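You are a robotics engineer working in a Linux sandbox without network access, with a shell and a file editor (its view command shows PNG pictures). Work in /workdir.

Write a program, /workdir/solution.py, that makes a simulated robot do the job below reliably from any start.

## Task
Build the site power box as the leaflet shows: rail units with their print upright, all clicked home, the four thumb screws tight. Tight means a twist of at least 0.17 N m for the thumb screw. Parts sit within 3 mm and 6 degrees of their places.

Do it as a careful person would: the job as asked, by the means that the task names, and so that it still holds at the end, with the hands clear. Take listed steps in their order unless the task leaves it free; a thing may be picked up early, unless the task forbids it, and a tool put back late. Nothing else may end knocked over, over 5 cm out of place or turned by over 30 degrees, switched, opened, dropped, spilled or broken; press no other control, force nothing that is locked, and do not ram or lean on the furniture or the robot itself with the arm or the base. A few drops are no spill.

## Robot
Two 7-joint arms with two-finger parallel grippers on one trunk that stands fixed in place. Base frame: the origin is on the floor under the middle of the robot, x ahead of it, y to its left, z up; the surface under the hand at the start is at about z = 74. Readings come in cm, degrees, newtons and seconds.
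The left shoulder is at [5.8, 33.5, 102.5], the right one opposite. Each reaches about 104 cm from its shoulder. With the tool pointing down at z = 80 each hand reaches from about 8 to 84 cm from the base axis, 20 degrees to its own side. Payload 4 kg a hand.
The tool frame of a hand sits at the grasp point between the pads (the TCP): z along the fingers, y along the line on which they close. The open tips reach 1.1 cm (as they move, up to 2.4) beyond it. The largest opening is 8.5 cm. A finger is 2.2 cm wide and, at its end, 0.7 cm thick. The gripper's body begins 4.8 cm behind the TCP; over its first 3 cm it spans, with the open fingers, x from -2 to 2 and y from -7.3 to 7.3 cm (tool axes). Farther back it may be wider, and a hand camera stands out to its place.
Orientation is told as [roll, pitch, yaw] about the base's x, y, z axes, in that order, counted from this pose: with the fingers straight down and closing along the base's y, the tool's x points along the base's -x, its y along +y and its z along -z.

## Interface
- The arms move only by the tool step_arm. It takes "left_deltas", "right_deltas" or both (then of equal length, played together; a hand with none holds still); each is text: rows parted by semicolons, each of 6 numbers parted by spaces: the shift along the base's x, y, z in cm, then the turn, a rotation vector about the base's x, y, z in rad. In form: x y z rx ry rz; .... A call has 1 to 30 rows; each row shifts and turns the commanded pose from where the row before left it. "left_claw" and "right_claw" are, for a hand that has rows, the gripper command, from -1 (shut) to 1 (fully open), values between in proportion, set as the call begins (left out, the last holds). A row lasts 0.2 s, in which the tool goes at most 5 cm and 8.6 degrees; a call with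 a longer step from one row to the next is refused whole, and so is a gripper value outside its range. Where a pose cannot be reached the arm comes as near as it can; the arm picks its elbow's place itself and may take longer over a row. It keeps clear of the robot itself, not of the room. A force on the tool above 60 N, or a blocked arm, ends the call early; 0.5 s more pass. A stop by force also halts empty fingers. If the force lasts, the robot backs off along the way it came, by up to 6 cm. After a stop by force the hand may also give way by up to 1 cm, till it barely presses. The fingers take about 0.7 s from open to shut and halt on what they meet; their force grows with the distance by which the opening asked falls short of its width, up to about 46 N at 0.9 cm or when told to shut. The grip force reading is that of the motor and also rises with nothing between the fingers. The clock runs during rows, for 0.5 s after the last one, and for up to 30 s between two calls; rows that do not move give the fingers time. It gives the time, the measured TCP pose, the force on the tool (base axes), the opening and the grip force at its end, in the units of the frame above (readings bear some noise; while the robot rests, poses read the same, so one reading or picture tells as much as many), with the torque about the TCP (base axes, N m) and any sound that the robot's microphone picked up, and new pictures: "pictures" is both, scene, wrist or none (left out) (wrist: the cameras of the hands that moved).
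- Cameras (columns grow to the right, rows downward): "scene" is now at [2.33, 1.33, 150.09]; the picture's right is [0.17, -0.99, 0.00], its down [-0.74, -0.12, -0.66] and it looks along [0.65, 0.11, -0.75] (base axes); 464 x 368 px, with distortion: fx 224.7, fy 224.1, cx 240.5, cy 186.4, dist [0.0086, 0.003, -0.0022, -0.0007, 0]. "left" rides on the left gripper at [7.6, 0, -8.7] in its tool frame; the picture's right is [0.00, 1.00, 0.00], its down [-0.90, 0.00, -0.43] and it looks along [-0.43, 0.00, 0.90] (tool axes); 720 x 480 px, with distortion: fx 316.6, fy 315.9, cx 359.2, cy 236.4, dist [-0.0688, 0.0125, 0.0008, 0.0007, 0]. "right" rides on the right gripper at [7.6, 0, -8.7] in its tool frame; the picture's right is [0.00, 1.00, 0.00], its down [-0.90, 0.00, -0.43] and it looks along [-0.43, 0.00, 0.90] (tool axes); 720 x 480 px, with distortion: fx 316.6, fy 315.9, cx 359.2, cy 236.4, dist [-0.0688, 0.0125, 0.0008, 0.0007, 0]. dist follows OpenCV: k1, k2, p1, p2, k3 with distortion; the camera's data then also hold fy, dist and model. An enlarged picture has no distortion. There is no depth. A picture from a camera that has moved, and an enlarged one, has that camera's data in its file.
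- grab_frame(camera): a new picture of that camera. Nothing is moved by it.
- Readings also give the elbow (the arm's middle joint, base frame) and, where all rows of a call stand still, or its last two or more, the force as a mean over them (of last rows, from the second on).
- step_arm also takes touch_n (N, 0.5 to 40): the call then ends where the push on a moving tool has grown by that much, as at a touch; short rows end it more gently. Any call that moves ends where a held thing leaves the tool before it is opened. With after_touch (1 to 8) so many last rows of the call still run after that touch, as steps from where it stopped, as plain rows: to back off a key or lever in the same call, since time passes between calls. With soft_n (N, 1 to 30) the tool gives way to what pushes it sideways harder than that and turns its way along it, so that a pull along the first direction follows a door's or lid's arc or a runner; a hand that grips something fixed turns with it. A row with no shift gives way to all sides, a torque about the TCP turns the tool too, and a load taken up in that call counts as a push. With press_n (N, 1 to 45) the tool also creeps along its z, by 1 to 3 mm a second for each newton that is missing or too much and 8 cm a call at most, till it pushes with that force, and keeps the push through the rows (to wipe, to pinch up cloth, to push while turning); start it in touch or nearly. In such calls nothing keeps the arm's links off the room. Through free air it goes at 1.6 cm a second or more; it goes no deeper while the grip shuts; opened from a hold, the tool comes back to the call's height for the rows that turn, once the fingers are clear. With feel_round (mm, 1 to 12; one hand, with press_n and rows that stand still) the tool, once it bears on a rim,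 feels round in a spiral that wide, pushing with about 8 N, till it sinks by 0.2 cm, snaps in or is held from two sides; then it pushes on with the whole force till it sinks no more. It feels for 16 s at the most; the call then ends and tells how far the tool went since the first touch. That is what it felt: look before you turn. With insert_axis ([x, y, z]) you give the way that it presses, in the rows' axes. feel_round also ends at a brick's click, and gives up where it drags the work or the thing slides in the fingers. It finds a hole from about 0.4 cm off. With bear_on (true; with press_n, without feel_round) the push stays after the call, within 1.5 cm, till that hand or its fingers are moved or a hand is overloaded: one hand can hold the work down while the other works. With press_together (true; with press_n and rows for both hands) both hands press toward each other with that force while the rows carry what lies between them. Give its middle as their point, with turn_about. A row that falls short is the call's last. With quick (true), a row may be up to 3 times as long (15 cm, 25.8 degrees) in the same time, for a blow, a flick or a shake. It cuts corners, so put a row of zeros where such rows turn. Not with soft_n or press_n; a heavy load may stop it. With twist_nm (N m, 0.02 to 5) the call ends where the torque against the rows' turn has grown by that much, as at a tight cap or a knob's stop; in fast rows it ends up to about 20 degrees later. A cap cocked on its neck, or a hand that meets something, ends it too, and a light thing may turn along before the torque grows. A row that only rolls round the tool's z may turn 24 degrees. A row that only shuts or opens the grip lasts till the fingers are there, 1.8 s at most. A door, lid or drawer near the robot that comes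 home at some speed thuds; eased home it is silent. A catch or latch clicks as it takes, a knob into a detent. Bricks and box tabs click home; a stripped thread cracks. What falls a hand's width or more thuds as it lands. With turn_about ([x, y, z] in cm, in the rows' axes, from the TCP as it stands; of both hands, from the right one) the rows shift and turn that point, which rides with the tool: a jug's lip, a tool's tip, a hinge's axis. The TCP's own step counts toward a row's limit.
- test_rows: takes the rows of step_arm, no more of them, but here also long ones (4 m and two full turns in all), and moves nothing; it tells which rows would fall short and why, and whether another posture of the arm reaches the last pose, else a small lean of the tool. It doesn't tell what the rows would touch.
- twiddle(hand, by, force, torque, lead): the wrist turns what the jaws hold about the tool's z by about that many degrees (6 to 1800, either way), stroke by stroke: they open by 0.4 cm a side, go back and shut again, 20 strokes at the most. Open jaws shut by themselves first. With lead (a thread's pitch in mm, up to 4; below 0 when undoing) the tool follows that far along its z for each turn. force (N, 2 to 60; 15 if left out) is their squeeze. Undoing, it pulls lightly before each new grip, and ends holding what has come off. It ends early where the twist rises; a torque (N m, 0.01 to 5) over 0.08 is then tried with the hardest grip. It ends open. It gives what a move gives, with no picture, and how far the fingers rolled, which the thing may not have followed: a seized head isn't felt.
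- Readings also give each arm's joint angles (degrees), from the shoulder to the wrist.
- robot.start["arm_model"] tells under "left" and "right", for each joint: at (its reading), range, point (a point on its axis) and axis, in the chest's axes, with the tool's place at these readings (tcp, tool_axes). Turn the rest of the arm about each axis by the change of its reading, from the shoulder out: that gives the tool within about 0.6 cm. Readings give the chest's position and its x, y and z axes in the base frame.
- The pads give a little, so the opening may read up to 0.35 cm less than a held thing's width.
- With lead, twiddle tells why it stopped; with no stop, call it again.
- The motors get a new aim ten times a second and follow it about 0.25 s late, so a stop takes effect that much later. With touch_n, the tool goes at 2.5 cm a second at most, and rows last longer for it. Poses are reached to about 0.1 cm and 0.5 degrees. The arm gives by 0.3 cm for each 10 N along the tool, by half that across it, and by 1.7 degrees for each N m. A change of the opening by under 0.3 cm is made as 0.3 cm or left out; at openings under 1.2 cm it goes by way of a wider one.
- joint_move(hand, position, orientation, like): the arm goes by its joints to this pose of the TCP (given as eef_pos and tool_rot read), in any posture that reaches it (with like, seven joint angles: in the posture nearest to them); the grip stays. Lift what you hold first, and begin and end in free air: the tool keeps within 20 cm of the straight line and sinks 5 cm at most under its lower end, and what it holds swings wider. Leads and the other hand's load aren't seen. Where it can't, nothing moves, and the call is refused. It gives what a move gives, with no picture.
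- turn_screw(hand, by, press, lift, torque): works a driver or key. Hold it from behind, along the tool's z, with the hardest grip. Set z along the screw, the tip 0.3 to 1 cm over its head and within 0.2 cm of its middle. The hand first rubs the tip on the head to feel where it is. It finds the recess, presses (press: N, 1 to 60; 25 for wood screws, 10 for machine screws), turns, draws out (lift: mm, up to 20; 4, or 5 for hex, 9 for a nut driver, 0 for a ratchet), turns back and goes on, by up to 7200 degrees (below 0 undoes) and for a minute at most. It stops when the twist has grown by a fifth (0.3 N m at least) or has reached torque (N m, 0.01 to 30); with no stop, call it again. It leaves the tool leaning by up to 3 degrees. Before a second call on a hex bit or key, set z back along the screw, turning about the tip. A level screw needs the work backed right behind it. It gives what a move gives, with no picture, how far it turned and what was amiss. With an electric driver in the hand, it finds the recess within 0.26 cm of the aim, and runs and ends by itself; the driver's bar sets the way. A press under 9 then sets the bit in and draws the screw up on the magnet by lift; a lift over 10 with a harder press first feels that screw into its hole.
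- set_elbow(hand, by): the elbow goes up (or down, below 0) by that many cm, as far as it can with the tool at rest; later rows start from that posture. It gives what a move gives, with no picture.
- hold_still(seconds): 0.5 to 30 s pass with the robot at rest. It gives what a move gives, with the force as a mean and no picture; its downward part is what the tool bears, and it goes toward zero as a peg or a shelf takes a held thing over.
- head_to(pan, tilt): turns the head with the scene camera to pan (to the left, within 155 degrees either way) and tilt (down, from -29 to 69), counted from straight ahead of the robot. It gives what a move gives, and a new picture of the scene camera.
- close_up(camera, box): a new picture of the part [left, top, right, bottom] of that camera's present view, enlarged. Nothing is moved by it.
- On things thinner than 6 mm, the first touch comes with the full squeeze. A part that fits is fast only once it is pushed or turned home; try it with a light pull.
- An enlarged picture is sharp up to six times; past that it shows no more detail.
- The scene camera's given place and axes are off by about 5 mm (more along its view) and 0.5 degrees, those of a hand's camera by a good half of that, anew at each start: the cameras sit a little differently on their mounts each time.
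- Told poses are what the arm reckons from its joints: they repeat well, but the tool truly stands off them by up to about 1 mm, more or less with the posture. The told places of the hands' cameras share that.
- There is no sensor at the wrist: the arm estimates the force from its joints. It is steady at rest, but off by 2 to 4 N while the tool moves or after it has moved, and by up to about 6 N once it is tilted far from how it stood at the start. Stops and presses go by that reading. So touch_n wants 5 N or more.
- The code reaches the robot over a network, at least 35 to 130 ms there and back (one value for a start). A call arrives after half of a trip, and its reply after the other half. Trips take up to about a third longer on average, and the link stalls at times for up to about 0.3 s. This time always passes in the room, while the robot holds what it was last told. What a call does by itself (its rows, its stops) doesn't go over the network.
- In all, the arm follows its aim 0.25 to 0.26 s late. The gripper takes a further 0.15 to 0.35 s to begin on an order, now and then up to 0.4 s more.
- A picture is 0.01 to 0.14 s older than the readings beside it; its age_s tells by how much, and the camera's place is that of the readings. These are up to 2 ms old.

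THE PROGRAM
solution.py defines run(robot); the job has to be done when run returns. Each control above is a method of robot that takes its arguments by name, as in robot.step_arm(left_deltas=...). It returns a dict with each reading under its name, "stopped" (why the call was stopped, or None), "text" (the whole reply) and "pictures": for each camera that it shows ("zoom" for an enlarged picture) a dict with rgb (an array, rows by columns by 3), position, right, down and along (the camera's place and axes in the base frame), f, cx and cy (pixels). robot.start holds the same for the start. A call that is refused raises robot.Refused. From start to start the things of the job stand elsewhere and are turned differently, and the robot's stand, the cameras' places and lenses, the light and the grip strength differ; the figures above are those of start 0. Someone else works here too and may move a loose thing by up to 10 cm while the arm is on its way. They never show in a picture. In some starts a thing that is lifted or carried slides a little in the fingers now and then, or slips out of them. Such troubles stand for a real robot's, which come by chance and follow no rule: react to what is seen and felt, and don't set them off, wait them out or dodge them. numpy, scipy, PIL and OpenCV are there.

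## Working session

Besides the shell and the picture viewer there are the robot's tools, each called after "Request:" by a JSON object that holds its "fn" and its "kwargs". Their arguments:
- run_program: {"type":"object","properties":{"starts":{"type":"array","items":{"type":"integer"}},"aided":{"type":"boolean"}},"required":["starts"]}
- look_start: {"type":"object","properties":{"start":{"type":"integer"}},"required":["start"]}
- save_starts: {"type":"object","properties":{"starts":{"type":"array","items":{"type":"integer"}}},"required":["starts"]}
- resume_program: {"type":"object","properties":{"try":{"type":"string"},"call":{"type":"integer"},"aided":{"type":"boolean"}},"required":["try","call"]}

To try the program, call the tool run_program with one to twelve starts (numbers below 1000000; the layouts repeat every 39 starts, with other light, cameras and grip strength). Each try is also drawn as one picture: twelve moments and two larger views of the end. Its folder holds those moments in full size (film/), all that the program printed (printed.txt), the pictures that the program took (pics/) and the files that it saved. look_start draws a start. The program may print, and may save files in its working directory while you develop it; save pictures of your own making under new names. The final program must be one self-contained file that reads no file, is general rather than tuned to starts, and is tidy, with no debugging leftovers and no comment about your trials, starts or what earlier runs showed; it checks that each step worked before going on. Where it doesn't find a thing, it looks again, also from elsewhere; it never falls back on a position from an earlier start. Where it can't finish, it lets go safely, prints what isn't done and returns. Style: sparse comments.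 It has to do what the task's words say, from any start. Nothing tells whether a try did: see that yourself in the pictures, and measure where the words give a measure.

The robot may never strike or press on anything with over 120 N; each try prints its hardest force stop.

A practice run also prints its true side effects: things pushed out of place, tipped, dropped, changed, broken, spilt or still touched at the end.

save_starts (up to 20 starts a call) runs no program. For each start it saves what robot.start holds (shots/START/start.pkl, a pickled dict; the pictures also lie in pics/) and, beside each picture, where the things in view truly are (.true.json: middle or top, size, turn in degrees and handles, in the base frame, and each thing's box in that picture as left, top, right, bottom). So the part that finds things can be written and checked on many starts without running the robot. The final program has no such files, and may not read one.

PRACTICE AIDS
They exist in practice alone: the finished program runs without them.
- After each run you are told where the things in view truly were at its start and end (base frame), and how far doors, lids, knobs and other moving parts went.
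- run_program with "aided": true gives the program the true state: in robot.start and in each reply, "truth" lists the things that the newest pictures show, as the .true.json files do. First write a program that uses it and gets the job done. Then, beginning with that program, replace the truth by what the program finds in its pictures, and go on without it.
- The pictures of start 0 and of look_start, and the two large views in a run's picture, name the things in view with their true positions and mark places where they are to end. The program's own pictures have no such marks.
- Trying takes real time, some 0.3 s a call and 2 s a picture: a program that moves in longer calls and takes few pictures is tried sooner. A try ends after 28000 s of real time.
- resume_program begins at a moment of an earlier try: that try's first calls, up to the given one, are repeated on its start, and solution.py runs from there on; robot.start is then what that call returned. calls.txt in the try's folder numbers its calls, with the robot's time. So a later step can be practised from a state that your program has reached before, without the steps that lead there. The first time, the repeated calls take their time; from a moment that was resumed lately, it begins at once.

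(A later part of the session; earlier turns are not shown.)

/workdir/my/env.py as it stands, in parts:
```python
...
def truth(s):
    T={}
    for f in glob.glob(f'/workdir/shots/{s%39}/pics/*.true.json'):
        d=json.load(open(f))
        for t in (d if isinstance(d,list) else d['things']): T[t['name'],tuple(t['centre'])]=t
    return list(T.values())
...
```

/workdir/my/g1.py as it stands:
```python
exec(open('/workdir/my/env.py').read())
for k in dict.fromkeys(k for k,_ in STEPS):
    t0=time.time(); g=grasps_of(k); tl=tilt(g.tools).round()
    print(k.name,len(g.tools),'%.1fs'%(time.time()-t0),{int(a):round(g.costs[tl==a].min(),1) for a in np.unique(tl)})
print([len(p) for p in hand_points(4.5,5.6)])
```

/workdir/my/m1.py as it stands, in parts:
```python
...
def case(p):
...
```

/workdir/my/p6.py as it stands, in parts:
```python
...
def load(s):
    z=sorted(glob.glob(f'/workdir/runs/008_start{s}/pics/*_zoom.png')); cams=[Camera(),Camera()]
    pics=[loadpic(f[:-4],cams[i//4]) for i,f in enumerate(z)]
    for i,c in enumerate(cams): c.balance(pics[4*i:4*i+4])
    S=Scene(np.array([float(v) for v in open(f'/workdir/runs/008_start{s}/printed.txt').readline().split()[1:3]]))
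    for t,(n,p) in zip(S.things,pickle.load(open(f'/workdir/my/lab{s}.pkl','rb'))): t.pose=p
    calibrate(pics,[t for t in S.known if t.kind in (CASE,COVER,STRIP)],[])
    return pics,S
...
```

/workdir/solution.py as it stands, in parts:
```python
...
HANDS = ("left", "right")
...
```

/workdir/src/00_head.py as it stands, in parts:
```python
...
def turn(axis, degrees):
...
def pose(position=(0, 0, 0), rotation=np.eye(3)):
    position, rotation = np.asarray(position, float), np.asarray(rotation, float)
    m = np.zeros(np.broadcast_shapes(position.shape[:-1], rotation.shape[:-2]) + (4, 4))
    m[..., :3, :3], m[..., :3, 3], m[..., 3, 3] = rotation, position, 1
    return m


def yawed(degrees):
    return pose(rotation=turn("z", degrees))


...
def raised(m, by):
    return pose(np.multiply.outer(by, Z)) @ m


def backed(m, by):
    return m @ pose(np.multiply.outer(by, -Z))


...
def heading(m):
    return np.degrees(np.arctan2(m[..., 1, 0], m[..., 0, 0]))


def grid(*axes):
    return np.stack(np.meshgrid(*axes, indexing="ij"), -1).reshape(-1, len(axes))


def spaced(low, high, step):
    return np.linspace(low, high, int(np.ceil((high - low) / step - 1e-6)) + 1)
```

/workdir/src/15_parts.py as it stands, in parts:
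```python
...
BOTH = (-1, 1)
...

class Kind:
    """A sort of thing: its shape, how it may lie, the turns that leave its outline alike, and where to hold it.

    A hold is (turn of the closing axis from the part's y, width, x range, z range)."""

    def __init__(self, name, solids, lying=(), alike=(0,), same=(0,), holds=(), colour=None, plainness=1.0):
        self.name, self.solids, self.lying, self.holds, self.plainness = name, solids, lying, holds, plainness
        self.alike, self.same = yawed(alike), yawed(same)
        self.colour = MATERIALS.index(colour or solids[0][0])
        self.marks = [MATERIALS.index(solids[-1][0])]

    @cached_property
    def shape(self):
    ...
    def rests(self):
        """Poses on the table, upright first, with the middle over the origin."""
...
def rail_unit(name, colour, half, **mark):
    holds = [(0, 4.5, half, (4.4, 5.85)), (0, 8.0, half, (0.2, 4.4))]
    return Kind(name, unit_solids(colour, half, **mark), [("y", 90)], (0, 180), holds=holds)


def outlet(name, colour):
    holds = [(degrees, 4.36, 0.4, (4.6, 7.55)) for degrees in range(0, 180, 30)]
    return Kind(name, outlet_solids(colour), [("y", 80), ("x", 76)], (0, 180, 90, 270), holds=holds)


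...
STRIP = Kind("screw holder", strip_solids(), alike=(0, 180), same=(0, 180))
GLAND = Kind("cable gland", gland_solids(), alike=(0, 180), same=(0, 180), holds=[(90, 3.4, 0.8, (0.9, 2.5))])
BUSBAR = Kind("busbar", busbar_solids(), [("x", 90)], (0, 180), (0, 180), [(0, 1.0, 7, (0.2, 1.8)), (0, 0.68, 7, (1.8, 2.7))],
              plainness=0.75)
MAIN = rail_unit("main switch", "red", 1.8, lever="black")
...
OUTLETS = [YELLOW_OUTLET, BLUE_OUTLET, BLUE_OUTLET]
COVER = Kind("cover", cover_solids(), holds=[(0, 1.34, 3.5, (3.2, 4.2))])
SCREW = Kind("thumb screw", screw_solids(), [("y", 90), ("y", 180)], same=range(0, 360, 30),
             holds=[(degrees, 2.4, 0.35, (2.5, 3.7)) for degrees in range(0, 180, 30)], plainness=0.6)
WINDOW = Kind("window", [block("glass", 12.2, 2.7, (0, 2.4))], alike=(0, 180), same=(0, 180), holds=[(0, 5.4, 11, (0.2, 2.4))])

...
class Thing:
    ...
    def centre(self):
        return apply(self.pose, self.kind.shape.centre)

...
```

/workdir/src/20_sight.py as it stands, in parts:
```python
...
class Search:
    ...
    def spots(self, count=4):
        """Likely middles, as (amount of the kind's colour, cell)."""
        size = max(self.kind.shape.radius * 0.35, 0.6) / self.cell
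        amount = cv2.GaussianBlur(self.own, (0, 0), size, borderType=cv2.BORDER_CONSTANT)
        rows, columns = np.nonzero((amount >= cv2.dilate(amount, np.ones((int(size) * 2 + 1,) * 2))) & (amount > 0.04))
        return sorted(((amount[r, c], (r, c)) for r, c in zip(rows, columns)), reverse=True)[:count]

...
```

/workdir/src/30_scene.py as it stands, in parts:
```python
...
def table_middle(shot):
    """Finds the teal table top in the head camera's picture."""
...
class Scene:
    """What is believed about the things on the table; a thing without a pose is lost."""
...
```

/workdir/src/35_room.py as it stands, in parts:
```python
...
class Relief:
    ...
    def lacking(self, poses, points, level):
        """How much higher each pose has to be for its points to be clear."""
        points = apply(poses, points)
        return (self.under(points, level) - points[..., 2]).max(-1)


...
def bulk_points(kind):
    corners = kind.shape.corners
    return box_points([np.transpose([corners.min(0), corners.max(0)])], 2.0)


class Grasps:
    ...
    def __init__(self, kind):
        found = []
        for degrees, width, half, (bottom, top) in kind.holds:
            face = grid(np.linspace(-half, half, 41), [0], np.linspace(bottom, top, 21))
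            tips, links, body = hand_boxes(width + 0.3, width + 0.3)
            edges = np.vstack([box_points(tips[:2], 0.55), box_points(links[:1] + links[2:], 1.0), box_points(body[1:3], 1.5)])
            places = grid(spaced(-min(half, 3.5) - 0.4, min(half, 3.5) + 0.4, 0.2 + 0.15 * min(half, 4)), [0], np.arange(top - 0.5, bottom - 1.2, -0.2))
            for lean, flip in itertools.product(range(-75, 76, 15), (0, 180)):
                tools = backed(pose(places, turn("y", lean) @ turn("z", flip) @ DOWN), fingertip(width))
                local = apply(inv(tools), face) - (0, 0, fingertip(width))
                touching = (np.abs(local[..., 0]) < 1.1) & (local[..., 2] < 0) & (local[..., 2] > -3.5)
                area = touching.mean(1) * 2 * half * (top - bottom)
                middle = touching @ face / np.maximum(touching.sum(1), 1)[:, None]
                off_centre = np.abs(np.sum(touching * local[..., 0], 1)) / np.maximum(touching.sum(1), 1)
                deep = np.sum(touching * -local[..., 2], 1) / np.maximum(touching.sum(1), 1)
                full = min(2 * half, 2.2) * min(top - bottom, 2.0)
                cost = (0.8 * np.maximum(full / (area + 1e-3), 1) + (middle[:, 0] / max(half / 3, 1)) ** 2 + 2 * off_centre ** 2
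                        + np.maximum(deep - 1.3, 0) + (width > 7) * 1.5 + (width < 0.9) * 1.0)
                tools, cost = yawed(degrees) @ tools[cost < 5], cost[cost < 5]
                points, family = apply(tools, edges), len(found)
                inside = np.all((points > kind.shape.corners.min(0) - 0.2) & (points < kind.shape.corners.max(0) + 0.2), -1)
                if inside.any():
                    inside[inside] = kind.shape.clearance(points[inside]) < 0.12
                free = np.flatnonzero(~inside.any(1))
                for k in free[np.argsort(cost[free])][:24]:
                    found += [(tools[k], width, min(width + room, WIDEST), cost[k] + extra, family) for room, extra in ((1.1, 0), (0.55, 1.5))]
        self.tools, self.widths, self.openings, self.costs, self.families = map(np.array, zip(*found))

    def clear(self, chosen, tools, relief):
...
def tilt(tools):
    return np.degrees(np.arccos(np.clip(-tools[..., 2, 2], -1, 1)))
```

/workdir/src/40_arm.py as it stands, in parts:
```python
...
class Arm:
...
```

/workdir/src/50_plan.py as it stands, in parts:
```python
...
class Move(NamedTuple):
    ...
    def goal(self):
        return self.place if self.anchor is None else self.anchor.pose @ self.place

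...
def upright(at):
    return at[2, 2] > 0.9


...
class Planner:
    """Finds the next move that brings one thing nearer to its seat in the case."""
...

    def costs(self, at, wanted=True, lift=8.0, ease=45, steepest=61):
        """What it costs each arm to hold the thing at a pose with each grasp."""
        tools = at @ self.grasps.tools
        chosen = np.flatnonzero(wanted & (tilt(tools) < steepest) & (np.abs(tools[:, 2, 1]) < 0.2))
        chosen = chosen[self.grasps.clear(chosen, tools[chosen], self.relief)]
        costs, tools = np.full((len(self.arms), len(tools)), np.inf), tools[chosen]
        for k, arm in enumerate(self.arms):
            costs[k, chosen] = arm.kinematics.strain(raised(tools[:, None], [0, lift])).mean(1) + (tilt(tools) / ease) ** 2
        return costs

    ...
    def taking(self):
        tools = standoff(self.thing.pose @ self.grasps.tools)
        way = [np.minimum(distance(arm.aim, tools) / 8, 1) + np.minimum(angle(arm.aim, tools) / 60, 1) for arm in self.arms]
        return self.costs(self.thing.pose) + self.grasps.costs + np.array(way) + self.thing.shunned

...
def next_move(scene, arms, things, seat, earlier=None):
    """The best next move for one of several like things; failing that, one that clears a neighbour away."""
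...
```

```bash
cd /workdir; cat > my/g3.py <<'E'
import sys
exec(open('/workdir/my/env.py').read())
NAMES={'power box case':CASE,'power box cover':COVER,'copper busbar':BUSBAR,'cable gland':GLAND,'yellow site outlet':YELLOW_OUTLET,'blue site outlet':BLUE_OUTLET,**{k.name:k for k in RAIL_UNITS}}
class Rob: pass
def world(s):
    r=Rob(); r.start=pickle.load(open(f'/workdir/shots/{s}/start.pkl','rb')); rd=dict(r.start); arms=[Arm(r,h,rd) for h in HANDS]
    S=Scene(table_middle(r.start['pictures']['scene']))
    if os.path.exists(f'/workdir/my/lab{s}.pkl'):
        for t,(n,p) in zip(S.things,pickle.load(open(f'/workdir/my/lab{s}.pkl','rb'))):
            if t.kind in (LEAFLET,STRIP,SCREW,WINDOW): t.pose=p
    else:
        S.things[1].pose=pose([S.table[0]+12,S.table[1],74],turn('z',-90)); S.things[2].pose=pose([S.table[0]-23,S.table[1]-2,74],turn('z',90))
    for d in truth(s):
        k=NAMES[d['name']]; t=next((t for t in S.lost if t.kind is k),None)
        if t: t.pose=pose(np.array(d['centre'])*(1,1,0),turn('z',d['yaw']+180*(d['tilt']>0 and k in OUTLETS)))@k.rests[int(d['tilt']>0)]
    return S,arms
if __name__=='__main__':
  for s in map(int,sys.argv[1:]):
    S,arms=world(s); out=[]; t0=time.time(); n=0
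    for kind,place in STEPS:
        seat=pose(place); o=kind.name[:4]+':'
        for tries in range(6):
            things=[t for t in S.known if t.kind is kind]
            if not things: break
            try: m=next_move(S,arms,things,seat)
            except Failed as e: o+='FAIL'; S.things.remove(things[0]); break
            n+=1; g=grasps_of(m.thing.kind)
            o+='%s%s%.0f/%.0f%s(%.0f)'%('*'*(m.thing.kind is not kind),m.arm.name[0],tilt(m.thing.pose@m.hold),tilt(m.goal@m.hold),'W'*int(g.widths[m.grasp]>7)+'L'*int(not upright(m.goal)),m.cost)
            m.arm.aim=raised(m.goal@m.hold,8); m.thing.pose=m.goal; m.thing.handled+=1
            if m.anchor is S.case: S.things.remove(m.thing); break
        else: o+='LOOP'
        S.case.seated.append((kind,seat)); out.append(o)
    print(s,S.case.pose[:2,3].round(),'n',n,'t%.0f'%(time.time()-t0),' '.join(out),flush=True)
E
export OMP_NUM_THREADS=1 OPENBLAS_NUM_THREADS=1; (python my/g3.py 0 3 > /tmp/a.txt 2>&1 & python my/g3.py 38 10 > /tmp/b.txt 2>&1; wait); cat /tmp/a.txt /tmp/b.txt
```

```text
0 [70. 15.] n 20 t28 cabl:l0/0(3) busb:l0/0(4) main:FAIL eart:FAIL surg:*l35/45(7)l45/45(10)l15/15(4) supp:FAIL circ:r45/45(12)l15/15(5) circ:FAIL circ:FAIL neut:l30/30(7) eart:r45/45(13)l30/30(8) yell:l0/0(2) blue:l0/0(2) blue:r20/60(8)l0/0(2) cove:l30/30(10)l0/0(2) thum:r45/45(5) thum:r30/60(5) thum:l30/60(6) thum:FAIL wind:l15/15(6)
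3 [63. 14.] n 23 t20 cabl:l0/0(2) busb:l0/0(3) main:l15/15(4) eart:r15/15WL(14)r45/45W(9)l0/0(3) surg:FAIL supp:l45/45(9)l0/0(2) circ:l0/0(2) circ:r45/45(10)l0/0(3) circ:FAIL neut:FAIL eart:r45/45(12)l0/0(3) yell:l20/60(6)l0/0(2) blue:r35/45(7)l0/0(2) blue:l20/60(7)l0/0(2) cove:l0/0(2) thum:r45/45(4) thum:l30/60(5) thum:FAIL thum:FAIL wind:l0/0(4)
38 [70. -5.] n 20 t39 cabl:l0/0(3) busb:r0/0(3) main:FAIL eart:r15/15WL(14)r30/60W(14)r30/30(8) surg:FAIL supp:FAIL circ:r45/45(11)r15/15(6) circ:r45/45(12)r15/15(6) circ:FAIL neut:r45/45(11)r15/15(4) eart:FAIL yell:r35/45(6)l0/0(2) blue:r35/45(6)r0/0(2) blue:r20/60(7)r0/0(2) cove:FAIL thum:l30/60(5) thum:FAIL thum:FAIL thum:FAIL wind:l0/0(10)r15/15(8)
10 [60.  2.] n 27 t17 cabl:l15/15(4) busb:l0/0(3) main:*r15/15(7)l15/15WL(13)l30/60W(10)l0/0(2) eart:l45/45(8)l0/0(2) surg:r45/45(9)r0/0(2) supp:r45/45(10)r0/0(2) circ:r0/0(2) circ:r0/0(2) circ:FAIL neut:FAIL eart:FAIL yell:r35/45(7)r0/0(2) blue:l0/0(2) blue:r5/5L(9)r20/60(6)l0/0(2) cove:l0/0(3) thum:r45/45(5) thum:l45/45(5) thum:l30/60(6) thum:r15/15L(7)r30/60(4) wind:l0/0(5)
```

```bash
cd /workdir; python - <<'E'
s=open('/workdir/src/15_parts.py').read()
s=s.replace('''class Kind:
    """A sort of thing: its shape, how it may lie, the turns that leave its outline alike, and where to hold it.

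    A hold is (turn of the closing axis from the part's y, width, x range, z range)."""
''','''class Hold(NamedTuple):
    """Two opposite faces, across the y axis of a frame in the part, and the leans about y from which to take them."""
    width: float
    x: float
    z: tuple
    frame: np.ndarray = np.eye(4)
    leans: tuple = (0, 45)
    cost: float = 0.0


class Kind:
    """A sort of thing: its shape, how it may lie, the turns that leave its outline alike or all of it the same."""
''')
s=s.replace('''    holds = [(0, 4.5, half, (4.4, 5.85)), (0, 8.0, half, (0.2, 4.4))]
''','''    holds = [Hold(4.5, half, (4.4, 5.85), leans=(0, 90)), Hold(8.0, half, (1.5, 4.4), leans=(30, 135), cost=3.5),
             *[Hold(4.4, half, (2.35, 3.85), pose((0, 0, 2.2), turn("x", 90 * k)), (45, 135), 1.0) for k in BOTH]]
''')
s=s.replace('''    holds = [(degrees, 4.36, 0.4, (4.6, 7.55)) for degrees in range(0, 180, 30)]
''','''    holds = [Hold(4.36, 0.4, (4.6, 7.55), yawed(degrees), (0, 30 if degrees % 90 else 90)) for degrees in range(0, 180, 30)]
    holds += [Hold(width, half, (1.2, 4.0), yawed(degrees), (75, 135), 0.5) for width, half, degrees in ((3.4, 2, 0), (4, 1.7, 90))]
''')
s=s.replace("holds=[(90, 3.4, 0.8, (0.9, 2.5))]","holds=[Hold(3.4, 0.8, (0.9, 2.5), yawed(90))]")
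s=s.replace("[(0, 1.0, 7, (0.2, 1.8)), (0, 0.68, 7, (1.8, 2.7))],\n              plainness=0.75)","\n              [Hold(1.0, 7, (0.2, 1.8)), Hold(0.68, 7, (1.8, 2.7), cost=1.0)], plainness=0.75)").replace("(0, 180), \n","(0, 180),\n")
s=s.replace("holds=[(0, 1.34, 3.5, (3.2, 4.2))]","holds=[Hold(1.34, 3.5, (3.2, 4.2))]")
s=s.replace("holds=[(degrees, 2.4, 0.35, (2.5, 3.7)) for degrees in range(0, 180, 30)]","holds=[Hold(2.4, 0.35, (2.5, 3.7), yawed(d), (0, 30 if d else 135)) for d in range(0, 180, 30)]")
s=s.replace("holds=[(0, 5.4, 11, (0.2, 2.4))]","holds=[Hold(5.4, 11, (0.2, 2.4))]")
open('/workdir/src/15_parts.py','w').write(s)
s=open('/workdir/src/35_room.py').read()
s=s.replace("for degrees, width, half, (bottom, top) in kind.holds:","for width, half, (bottom, top), frame, (least, most), extra in kind.holds:")
s=s.replace("np.arange(top - 0.5, bottom - 1.2, -0.2))","np.arange(top + 0.1, bottom - 1.2, -0.2))")
s=s.replace("spaced(-min(half, 3.5) - 0.4, min(half, 3.5) + 0.4, 0.2 + 0.15 * min(half, 4))","spaced(-reach, reach, 0.25 if half < 3 else 0.8)")
s=s.replace("            places = grid(","            reach = min(half + 0.8, 4)\n            places = grid(")
s=s.replace("for lean, flip in itertools.product(range(-75, 76, 15), (0, 180)):","for lean, flip in itertools.product([a for a in range(-most, most + 1, 15) if abs(a) >= least], (0, 180)):")
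s=s.replace("""                cost = (0.8 * np.maximum(full / (area + 1e-3), 1) + (middle[:, 0] / max(half / 3, 1)) ** 2 + 2 * off_centre ** 2
                        + np.maximum(deep - 1.3, 0) + (width > 7) * 1.5 + (width < 0.9) * 1.0)
                tools, cost = yawed(degrees) @ tools[cost < 5], cost[cost < 5]
""","""                cost = (0.8 * np.maximum(full / (area + 1e-3), 1) + (middle[:, 0] / max(half / 3, 1)) ** 2 + 2 * off_centre ** 2
                        + np.maximum(deep - 1.3, 0))
                tools, cost = frame @ tools[cost < 5], cost[cost < 5] + extra
""")
s=s.replace("cost[k] + extra, family) for room, extra in ((1.1, 0), (0.55, 1.5))]","cost[k] + tight, family) for room, tight in ((1.1, 0), (0.55, 1.5))]")
open('/workdir/src/35_room.py','w').write(s)
E
cat > my/gpar.sh <<'E'
export OMP_NUM_THREADS=1 OPENBLAS_NUM_THREADS=1; cd /workdir
(python my/g3.py $1 > /tmp/a.txt 2>&1 & python my/g3.py $2 > /tmp/b.txt 2>&1; wait); cat /tmp/a.txt /tmp/b.txt
E
bash my/gpar.sh "0 3" "38 10"
```

```text
0 [70. 15.] n 37 t32 cabl:l0/0(3) busb:l0/0(4) main:r30/30L(10)r45/45(10)l0/0(3) eart:l15/15WL(14)l30/60(9)l15/15(3) surg:r0/0L(11)r45/45(10)l15/15(5) supp:r30/30L(12)r60/30(11)l15/15(5) circ:r0/0L(9)r45/45(11)l15/15(5) circ:r45/45(12)l15/15(6) circ:r30/60(16)l15/15(6) neut:l30/30(7) eart:r45/45(13)l30/30(8) yell:l0/0(2) blue:l35/45(6)l0/0(2) blue:r20/60(8)l0/0(2) cove:l30/30(10)l0/0(2) thum:r45/45(5) thum:r30/60(5) thum:l30/60(6) thum:r15/15L(8)l30/60(5) wind:l15/15(6)
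3 [63. 14.] n 33 t18 cabl:l0/0(2) busb:l0/0(3) main:l15/15(4) eart:r0/0L(9)r60/30(10)l0/0(3) surg:r0/0L(9)r45/45(8)l0/0(3) supp:l45/45(9)l0/0(2) circ:l0/0(2) circ:r45/45(9)l0/0(3) circ:FAIL neut:r0/0L(9)r45/45(7)l0/0(3) eart:r30/60(10)l0/0(3) yell:l20/60(6)l0/0(2) blue:r35/45(7)l0/0(2) blue:l20/60(7)l0/0(2) cove:l0/0(2) thum:r45/45(4) thum:l30/60(5) thum:r15/15L(7)r30/60(4) thum:l15/15L(7)l30/60(4) wind:l0/0(4)
38 [70. -5.] n 32 t47 cabl:l0/0(3) busb:r0/0(3) main:r15/15L(12)r45/45(14)l15/15(7) eart:r0/0L(10)r45/45(14)r30/30(8) surg:FAIL supp:r0/0L(9)r45/45(12)r30/30(7) circ:r0/0L(9)r45/45(11)r15/15(6) circ:r45/45(11)r15/15(6) circ:r45/45(11)r15/15(5) neut:r45/45(11)r15/15(4) eart:r0/0L(9)r45/45(9)r15/15(4) yell:r35/45(6)l0/0(2) blue:r35/45(6)r0/0(2) blue:r20/60(7)r0/0(2) cove:FAIL thum:l30/60(5) thum:FAIL thum:FAIL thum:FAIL wind:l15/15(10)r15/15(8)
10 [60.  2.] n 33 t12 cabl:l15/15(4) busb:l0/0(3) main:l0/0L(10)l45/45(9)l0/0(3) eart:l30/60(8)l0/0(2) surg:r45/45(9)r0/0(2) supp:r45/45(10)r0/0(2) circ:r0/0(2) circ:r0/0(2) circ:r30/60(11)r0/0(2) neut:r30/60(11)r0/0(2) eart:r0/0L(9)r45/45(7)r0/0(2) yell:r35/45(6)r0/0(2) blue:r15/15(4) blue:r10/10L(7)r20/60(6)l0/0(2) cove:l0/0(3) thum:r45/45(5) thum:l45/45(5) thum:l30/60(6) thum:r15/15L(7)r30/60(4) wind:l0/0(5)
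```

```bash
cd /workdir; cat > my/g4.py <<'E'
exec(open('/workdir/my/g3.py').read().split("if __name__")[0])
for s,kind in ((3,BREAKER),(38,SURGE),(38,COVER),(38,SCREW)):
    S,arms=world(s); T=[t for t in S.known if t.kind is kind and t.centre[0]>74]; 
    for t in T:
        S2=[o for o in S.known if o is not t and o.kind not in (CASE,LEAFLET,STRIP)]
        P=Planner(S,arms,t,pose(dict(STEPS)[kind]),*S2); g=P.grasps; tools=t.pose@g.tools
        ok=(tilt(tools)<61)&(np.abs(tools[:,2,1])<.2); ch=np.flatnonzero(ok); cl=ch[g.clear(ch,tools[ch],P.relief)]
        d=[[round(np.linalg.norm(backed(raised(tools[cl],h),a.kinematics.hand)[:,:3,3]-a.kinematics.shoulder,axis=1).min(),1) for h in (0,8)] for a in arms]
        print(s,kind.name,t.centre.round(),'az %.0f'%heading(t.pose),len(ch),len(cl),sorted(set(zip(g.widths[cl].tolist(),tilt(tools[cl]).round().tolist()))),np.array(d).tolist(),np.isfinite(P.taking).sum(1))
print(arms[0].kinematics.hand, arms[0].kinematics.shoulder)
E
python my/g4.py
```

```text
3 circuit breaker [ 81. -36.  75.] az 7 2320 376 [(4.4, 0.0), (4.4, 15.0), (4.4, 30.0), (4.4, 45.0), (4.5, 0.0), (4.5, 15.0), (4.5, 30.0), (4.5, 45.0), (4.5, 60.0), (8.0, 0.0)] [[82.5, 82.5], [72.7, 73.2]] [0 0]
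38 surge arrester [ 94. -35.  75.] az 23 2320 194 [(4.4, 0.0), (4.4, 15.0), (4.4, 30.0), (4.4, 45.0), (4.5, 0.0), (8.0, 0.0)] [[99.5, 100.0], [82.3, 82.8]] [0 0]
38 cover [77. 29. 76.] az -95 336 336 [(1.34, 0.0), (1.34, 15.0), (1.34, 30.0), (1.34, 45.0)] [[71.7, 72.9], [79.4, 79.6]] [0 0]
38 thumb screw [87.  0. 75.] az 50 768 181 [(2.4, 0.0), (2.4, 15.0), (2.4, 30.0)] [[83.5, 84.0], [73.7, 74.3]] [0 0]
38 thumb screw [ 87. -14.  75.] az 169 768 190 [(2.4, 0.0), (2.4, 15.0), (2.4, 30.0)] [[77.3, 77.8], [67.7, 68.3]] [ 0 36]
30.950006462034864 [  6.    33.01 102.5 ]
```

```bash
cd /workdir; python - <<'E'
s=open('/workdir/src/35_room.py').read()
s=s.replace("""                tools, cost = frame @ tools[cost < 5], cost[cost < 5] + extra
""","""                tools, spots, cost = frame @ tools[cost < 5], places[cost < 5], cost[cost < 5] + extra
""")
s=s.replace("""                for k in free[np.argsort(cost[free])][:24]:
""","""                free = free[np.argsort(cost[free])]
                for k in free[np.union1d(*[np.unique(spots[free, axis], return_index=True)[1] for axis in (0, 2)])]:
""")
s=s.replace("spaced(-reach, reach, 0.25 if half < 3 else 0.8)","spaced(-reach, reach, 0.15 if half < 3 else 0.8)").replace("np.arange(top + 0.1, bottom - 1.2, -0.2))","np.arange(top + 0.1, bottom - 1.2, -0.15))")
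s=s.replace("grid(np.linspace(-half, half, 41), [0], np.linspace(bottom, top, 21))","grid(spaced(-half, half, 0.15), [0], spaced(bottom, top, 0.15))")
open('/workdir/src/35_room.py','w').write(s)
s=open('/workdir/src/50_plan.py').read()
s=s.replace("return self.costs(self.thing.pose) + self.grasps.costs","lift = self.relief.lacking(self.thing.pose, bulk_points(self.kind), 3) + 1\n        return self.costs(self.thing.pose, lift=lift) + self.grasps.costs")
s=s.replace("lift=8.0","lift=6.0")
open('/workdir/src/50_plan.py','w').write(s)
E
python my/g1.py | cut -c1-60; time bash my/gpar.sh "3 1 2 4 5 6 7 8 9 11 12" "38 13 14 15 16 17 18 19 20"
```

```text
cable gland 1008 0.3s {0: np.float64(0.8), 15: np.float64(0.
busbar 1024 0.3s {0: np.float64(0.8), 15: np.float64(0.8), 3
main switch 7940 3.2s {0: np.float64(1.1), 15: np.float64(1.
earth leakage trip 7940 3.2s {0: np.float64(1.1), 15: np.flo
surge arrester 6308 1.6s {0: np.float64(1.0), 15: np.float64
supply lamp 6308 1.6s {0: np.float64(1.0), 15: np.float64(1.
circuit breaker 6308 1.6s {0: np.float64(1.0), 15: np.float6
neutral block 6308 1.5s {0: np.float64(1.0), 15: np.float64(
earth block 6308 1.5s {0: np.float64(1.0), 15: np.float64(1.
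yellow outlet 8152 6.9s {0: np.float64(0.8), 15: np.float64(
blue outlet 8152 6.5s {0: np.float64(0.8), 15: np.float64(0.
cover 280 0.2s {0: np.float64(0.9), 15: np.float64(0.8), 30:
thumb screw 5008 0.6s {0: np.float64(0.8), 15: np.float64(0.
window 856 0.3s {0: np.float64(0.8), 15: np.float64(0.8), 30
[520, 412, 338]
3 [63. 14.] n 35 t51 cabl:l0/0(2) busb:l0/0(3) main:l15/15(3) eart:r0/0L(9)r60/30(10)l15/15(3) surg:r0/0L(9)r45/45(8)l0/0(3) supp:l45/45(9)l0/0(2) circ:l0/0(2) circ:l45/45(9)l0/0(2) circ:r15/15WL(12)r45/45(8)l0/0(3) neut:r30/60W(12)l0/0(2) eart:r30/60(10)l0/0(3) yell:l20/60(6)l0/0(2) blue:r35/45(7)l0/0(2) blue:l20/60(7)l0/0(2) cove:l0/0(2) thum:r45/45(4) thum:l30/60(5) thum:r15/15L(7)r30/60(4) thum:l15/15L(7)l30/60(4) wind:l0/0(4)
1 [58.  6.] n 29 t15 cabl:l0/0(3) busb:l0/0(3) main:l30/60(10)l0/0(2) eart:r0/0L(11)r45/45(9)l0/0(3) surg:r60/30(9)l0/0(3) supp:r30/60(11)r15/15(4) circ:l0/0L(9)l45/45(8)l0/0(2) circ:r45/45(9)r0/0(2) circ:r45/45(10)r0/0(2) neut:r0/0L(8)r45/45(7)r0/0(2) eart:r45/45(9)r0/0(2) yell:r35/45(7)r0/0(2) blue:r0/0(2) blue:r35/45(6)r0/0(2) cove:l0/0(2) thum: thum: thum: thum: wind:
2 [56. -3.] n 25 t11 cabl:l0/0(3) busb:l0/0(3) main:r30/60(9)r0/0(2) eart:r30/60(10)r0/0(2) surg:r0/0(2) supp:r45/45(9)r0/0(2) circ:r30/60(9)r0/0(2) circ:r30/60(9)r0/0(2) circ:r45/45(9)r0/0(2) neut:r0/0(2) eart:r30/60(14)r0/0(2) yell:l20/60(7)r0/0(2) blue:l50/30(6)r0/0(2) blue:r35/45(6)l0/0(2) cove:l0/0(2) thum: thum: thum: thum: wind:
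4 [65. 15.] n 30 t19 cabl:FAIL busb:l0/0(3) main:r0/0L(9)r45/45(8)l0/0(2) eart:r30/30WL(13)l30/60(10)l0/0(2) surg:l45/45(8)l0/0(2) supp:r0/0L(9)r45/45(7)l0/0(3) circ:l30/60(9)l0/0(2) circ:r30/60(11)l0/0(3) circ:r15/15L(13)r45/45(7)l0/0(3) neut:l45/45(9)l0/0(3) eart:l30/60(10)l15/15(3) yell:r20/60(6)l0/0(2) blue:r50/30(6)l0/0(2) blue:l35/45(7)l0/0(2) cove:l0/0(2) thum: thum: thum: thum: wind:
5 [65. 10.] n 28 t12 cabl:l0/0(3) busb:l0/0(3) main:r60/30(10)l0/0(2) eart:r0/0L(9)r45/45(9)l0/0(2) surg:r15/15L(10)l45/45(8)l0/0(2) supp:r30/30(6) circ:l15/15(4) circ:r45/45(10)l0/0(3) circ:r30/30L(10)r60/30(10)l15/15(4) neut:r45/45(9)r15/15(4) eart:r45/45(9)r15/15(4) yell:r35/45(6)l0/0(2) blue:r35/45(7)l0/0(2) blue:r20/60(8)r0/0(2) cove:l15/15(5) thum: thum: thum: thum: wind:
6 [64. -3.] n 28 t10 cabl:l0/0(3) busb:l0/0(3) main:r0/0L(9)r30/60(9)l0/0(3) eart:r30/60W(14)r15/15(4) surg:r0/0L(9)r45/45(9)r15/15(4) supp:r15/15L(10)r45/45(9)r15/15(3) circ:r15/15(3) circ:r0/0(3) circ:r45/45(8)r0/0(2) neut:r45/45(8)r0/0(2) eart:r45/45(8)r0/0(2) yell:r10/10L(8)r35/45(6)r0/0(2) blue:r0/0(2) blue:r35/45(6)r0/0(2) cove:l0/0(3) thum: thum: thum: thum: wind:
7 [57. -3.] n 36 t22 cabl:r0/0(3) busb:l0/0(3) main:r30/60W(13)r0/0(3) eart:r30/60(9)r0/0(2) surg:r45/45(9)r0/0(2) supp:r30/60(10)r0/0(2) circ:r0/0(2) circ:r45/45(8)r0/0(2) circ:r15/15L(11)l45/45(8)r0/0(2) neut:r45/45(8)r0/0(2) eart:r0/0L(9)r45/45(8)r0/0(2) yell:l35/45(7)l0/0(2) blue:r20/60(7)r0/0(2) blue:l50/30(7)r0/0(2) cove:l0/0(3) thum:l30/60(5) thum:l0/0L(8)r30/60(5) thum:l30/30L(8)l45/45(5) thum:l0/0L(9)l30/60(4) wind:r15/15(5)
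8 [54. 15.] n 31 t18 cabl:l15/15(4) busb:r0/0(3) main:l0/0L(9)l60/30(8)l0/0(2) eart:r0/0L(9)r60/30(8)l0/0(3) surg:r0/0L(8)r45/45(7)l0/0(2) supp:l45/45(9)l0/0(2) circ:l30/60(9)l0/0(2) circ:l0/0L(8)r45/45(7)l0/0(2) circ:r45/45(8)r0/0(2) neut:r45/45(9)r0/0(2) eart:l45/45(8)l0/0(2) yell:l35/45(6)l0/0(2) blue:l20/60(7)r0/0(2) blue:l35/45(11)l0/0(2) cove:l0/0(3) thum: thum: thum: thum: wind:
9 [61. 10.] n 27 t13 cabl:l0/0(3) busb:l0/0(4) main:l15/15(3) eart:r30/60(10)l0/0(2) surg:r45/45(9)l0/0(2) supp:r15/15L(10)r45/45(9)l0/0(3) circ:l0/0(3) circ:l0/0L(8)l45/45(7)l0/0(2) circ:r30/60(10)l0/0(2) neut:r45/45(9)l0/0(2) eart:r45/45(9)r0/0(2) yell:r20/60(7)l0/0(2) blue:l20/60(7)l0/0(2) blue:l50/30(7)l0/0(1) cove:l0/0(3) thum: thum: thum: thum: wind:
11 [60. -5.] n 28 t12 cabl:r0/0(3) busb:l0/0(3) main:r30/60(10)l0/0(3) eart:r0/0(3) surg:r15/15L(10)r45/45(8)r0/0(2) supp:r30/60(10)r0/0(2) circ:r45/45(8)r0/0(2) circ:r45/45(8)r0/0(2) circ:r45/45(9)r0/0(2) neut:r45/45(8)r0/0(2) eart:r0/0L(10)r45/45(8)r0/0(2) yell:l35/45(6)r0/0(2) blue:r20/60(6)r0/0(2) blue:l35/45(7)r0/0(2) cove:l0/0(3) thum: thum: thum: thum: wind:
12 [65. -8.] n 26 t10 cabl:l0/0(3) busb:r0/0(4) main:r45/45(10)r15/15(4) eart:l30/60(9)r15/15(4) surg:r30/30(9)r0/0(3) supp:r15/15L(10)r45/45(8)r0/0(2) circ:r0/0(3) circ:r45/45(9)r0/0(2) circ:r15/15WL(12)r45/45(7)r0/0(2) neut:r30/60(9)r0/0(2) eart:r0/0(2) yell:r0/0(2) blue:r35/45(7)r0/0(2) blue:r50/30(7)r0/0(1) cove:l15/15(4) thum: thum: thum: thum: wind:
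38 [70. -5.] n 34 t51 cabl:l0/0(3) busb:r0/0(3) main:r15/15L(12)r30/60(14)l15/15(7) eart:r0/0L(9)r30/60(13)r30/30(8) surg:r45/45WL(16)l45/45(12)r30/30(7) supp:l30/60W(19)r30/30(6) circ:r0/0L(9)r45/45(11)r15/15(6) circ:r45/45(11)r15/15(5) circ:r45/45(11)r15/15(5) neut:r45/45(11)r15/15(4) eart:r30/60W(16)r15/15(4) yell:r35/45(6)r0/0(2) blue:r35/45(6)r0/0(2) blue:r20/60(8)r0/0(2) cove:l15/15(11) thum:r45/45(5) thum:r30/60(8) thum:FAIL thum:FAIL wind:l30/30(11)
13 [60. 10.] n 28 t13 cabl:l0/0(3) busb:l0/0(4) main:r0/0L(10)l45/45(8)l0/0(2) eart:r15/15L(9)r60/30(9)l15/15(4) surg:r60/30(9)l0/0(3) supp:r60/30(10)l0/0(3) circ:l15/15(3) circ:r0/0L(8)r45/45(7)l0/0(2) circ:r15/15L(10)r45/45(8)l0/0(2) neut:r0/0(3) eart:r30/60(9)r0/0(2) yell:r35/45(6)l0/0(2) blue:l0/0(2) blue:l20/60(7)l0/0(2) cove:l15/15(5) thum: thum: thum: thum: wind:
14 [50. 12.] n 27 t11 cabl:r0/0(3) busb:r0/0(3) main:l45/45(8)r0/0(3) eart:r45/45(9)r0/0(2) surg:r15/15L(11)l45/45(8)l15/15(3) supp:r30/60(10)r0/0(2) circ:r0/0(2) circ:r0/0(2) circ:r45/45(8)r0/0(2) neut:l0/0L(10)r45/45(8)r0/0(2) eart:r45/45(9)r0/0(2) yell:r50/30(7)r0/0(1) blue:r35/45(7)r0/0(2) blue:l20/60(7)l0/0(2) cove:l0/0(2) thum: thum: thum: thum: wind:
15 [55. 10.] n 28 t13 cabl:l0/0(4) busb:r0/0(3) main:r30/60(11)l0/0(4) eart:r0/0L(9)r30/60(8)l0/0(3) surg:r30/60(12)l0/0(3) supp:r0/0(4) circ:r45/45(9)r0/0(2) circ:r30/60(9)r0/0(2) circ:l0/0L(10)l45/45(7)l0/0(2) neut:l30/60(10)r0/0(3) eart:r0/0L(8)r45/45(7)r0/0(2) yell:r0/0(2) blue:r35/45(6)r0/0(2) blue:l50/30(6)l0/0(1) cove:l0/0(4) thum: thum: thum: thum: wind:
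16 [59. 23.] n 34 t34 cabl:r0/0(2) busb:l0/0(3) main:l45/45(9)r0/0(3) eart:l30/60W(15)l0/0(3) surg:l45/45(10)l0/0(2) supp:l0/0L(9)r45/45(9)l0/0(3) circ:l0/0(2) circ:r45/45(7)l0/0(3) circ:r30/60(10)l0/0(3) neut:r45/45(8)l0/0(3) eart:r45/45(8)l0/0(3) yell:l35/45(7)l0/0(2) blue:l10/10L(6)l20/60(6)l0/0(2) blue:r10/10L(7)r20/60(6)l0/0(2) cove:l0/0(3) thum:r45/45(5) thum:r30/60(6) thum:l15/15L(7)l30/60(4) thum:FAIL wind:l0/0(4)
17 [65.  0.] n 28 t12 cabl:l0/0(5) busb:l0/0(3) main:r30/30(7) eart:r15/15(6) surg:r0/0L(8)r45/45(10)r15/15(4) supp:r15/15WL(12)r45/45(9)r15/15(4) circ:r45/45(9)r15/15(4) circ:r45/45(10)r15/15(3) circ:r30/60(10)r0/0(3) neut:r0/0L(9)l45/45(8)r0/0(3) eart:r45/45(8)r0/0(2) yell:r35/45(6)r0/0(2) blue:r35/45(7)r0/0(2) blue:r35/45(7)r0/0(2) cove:l15/15(4) thum: thum: thum: thum: wind:
18 [60.  5.] n 29 t15 cabl:l15/15(3) busb:l0/0(3) main:r15/15WL(13)l60/30(8)l0/0(2) eart:r30/60(10)l0/0(3) surg:r0/0L(9)r45/45(8)l0/0(3) supp:r45/45(9)l0/0(3) circ:l0/0(2) circ:r45/45(8)r0/0(2) circ:r30/60W(14)r0/0(3) neut:r45/45(8)r0/0(2) eart:r45/45(8)r0/0(2) yell:r5/5L(6)r20/60(5)r0/0(2) blue:l20/60(7)r0/0(2) blue:r35/45(7)r0/0(2) cove:l0/0(3) thum: thum: thum: thum: wind:
19 [53.  6.] n 27 t12 cabl:r15/15(4) busb:l0/0(4) main:l0/0L(9)l30/60(8)l0/0(2) eart:r30/60(10)r0/0(3) surg:r60/30(10)r0/0(2) supp:r45/45(9)l0/0(2) circ:l0/0(2) circ:l45/45(8)l0/0(2) circ:r30/60(9)r0/0(2) neut:r45/45(9)r0/0(2) eart:r45/45(8)r0/0(2) yell:l35/45(6)r0/0(2) blue:r35/45(7)r0/0(2) blue:l50/30(7)l0/0(1) cove:l0/0(3) thum: thum: thum: thum: wind:
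20 [66. 11.] n 27 t14 cabl:l0/0(3) busb:l0/0(4) main:r0/0L(9)r45/45(8)l0/0(3) eart:r15/15L(9)r60/30(8)l0/0(2) surg:r45/45(9)l0/0(3) supp:r45/45(9)l0/0(3) circ:r45/45(9)l0/0(4) circ:l30/60(11)l15/15(3) circ:FAIL neut:r45/45(10)l15/15(4) eart:r0/0L(8)r45/45(9)l15/15(4) yell:l0/0(2) blue:r20/60(7)l0/0(2) blue:r35/45(7)r0/0(2) cove:l0/0(3) thum: thum: thum: thum: wind:
real	3m13.276s
user	5m56.335s
sys	0m7.556s
```

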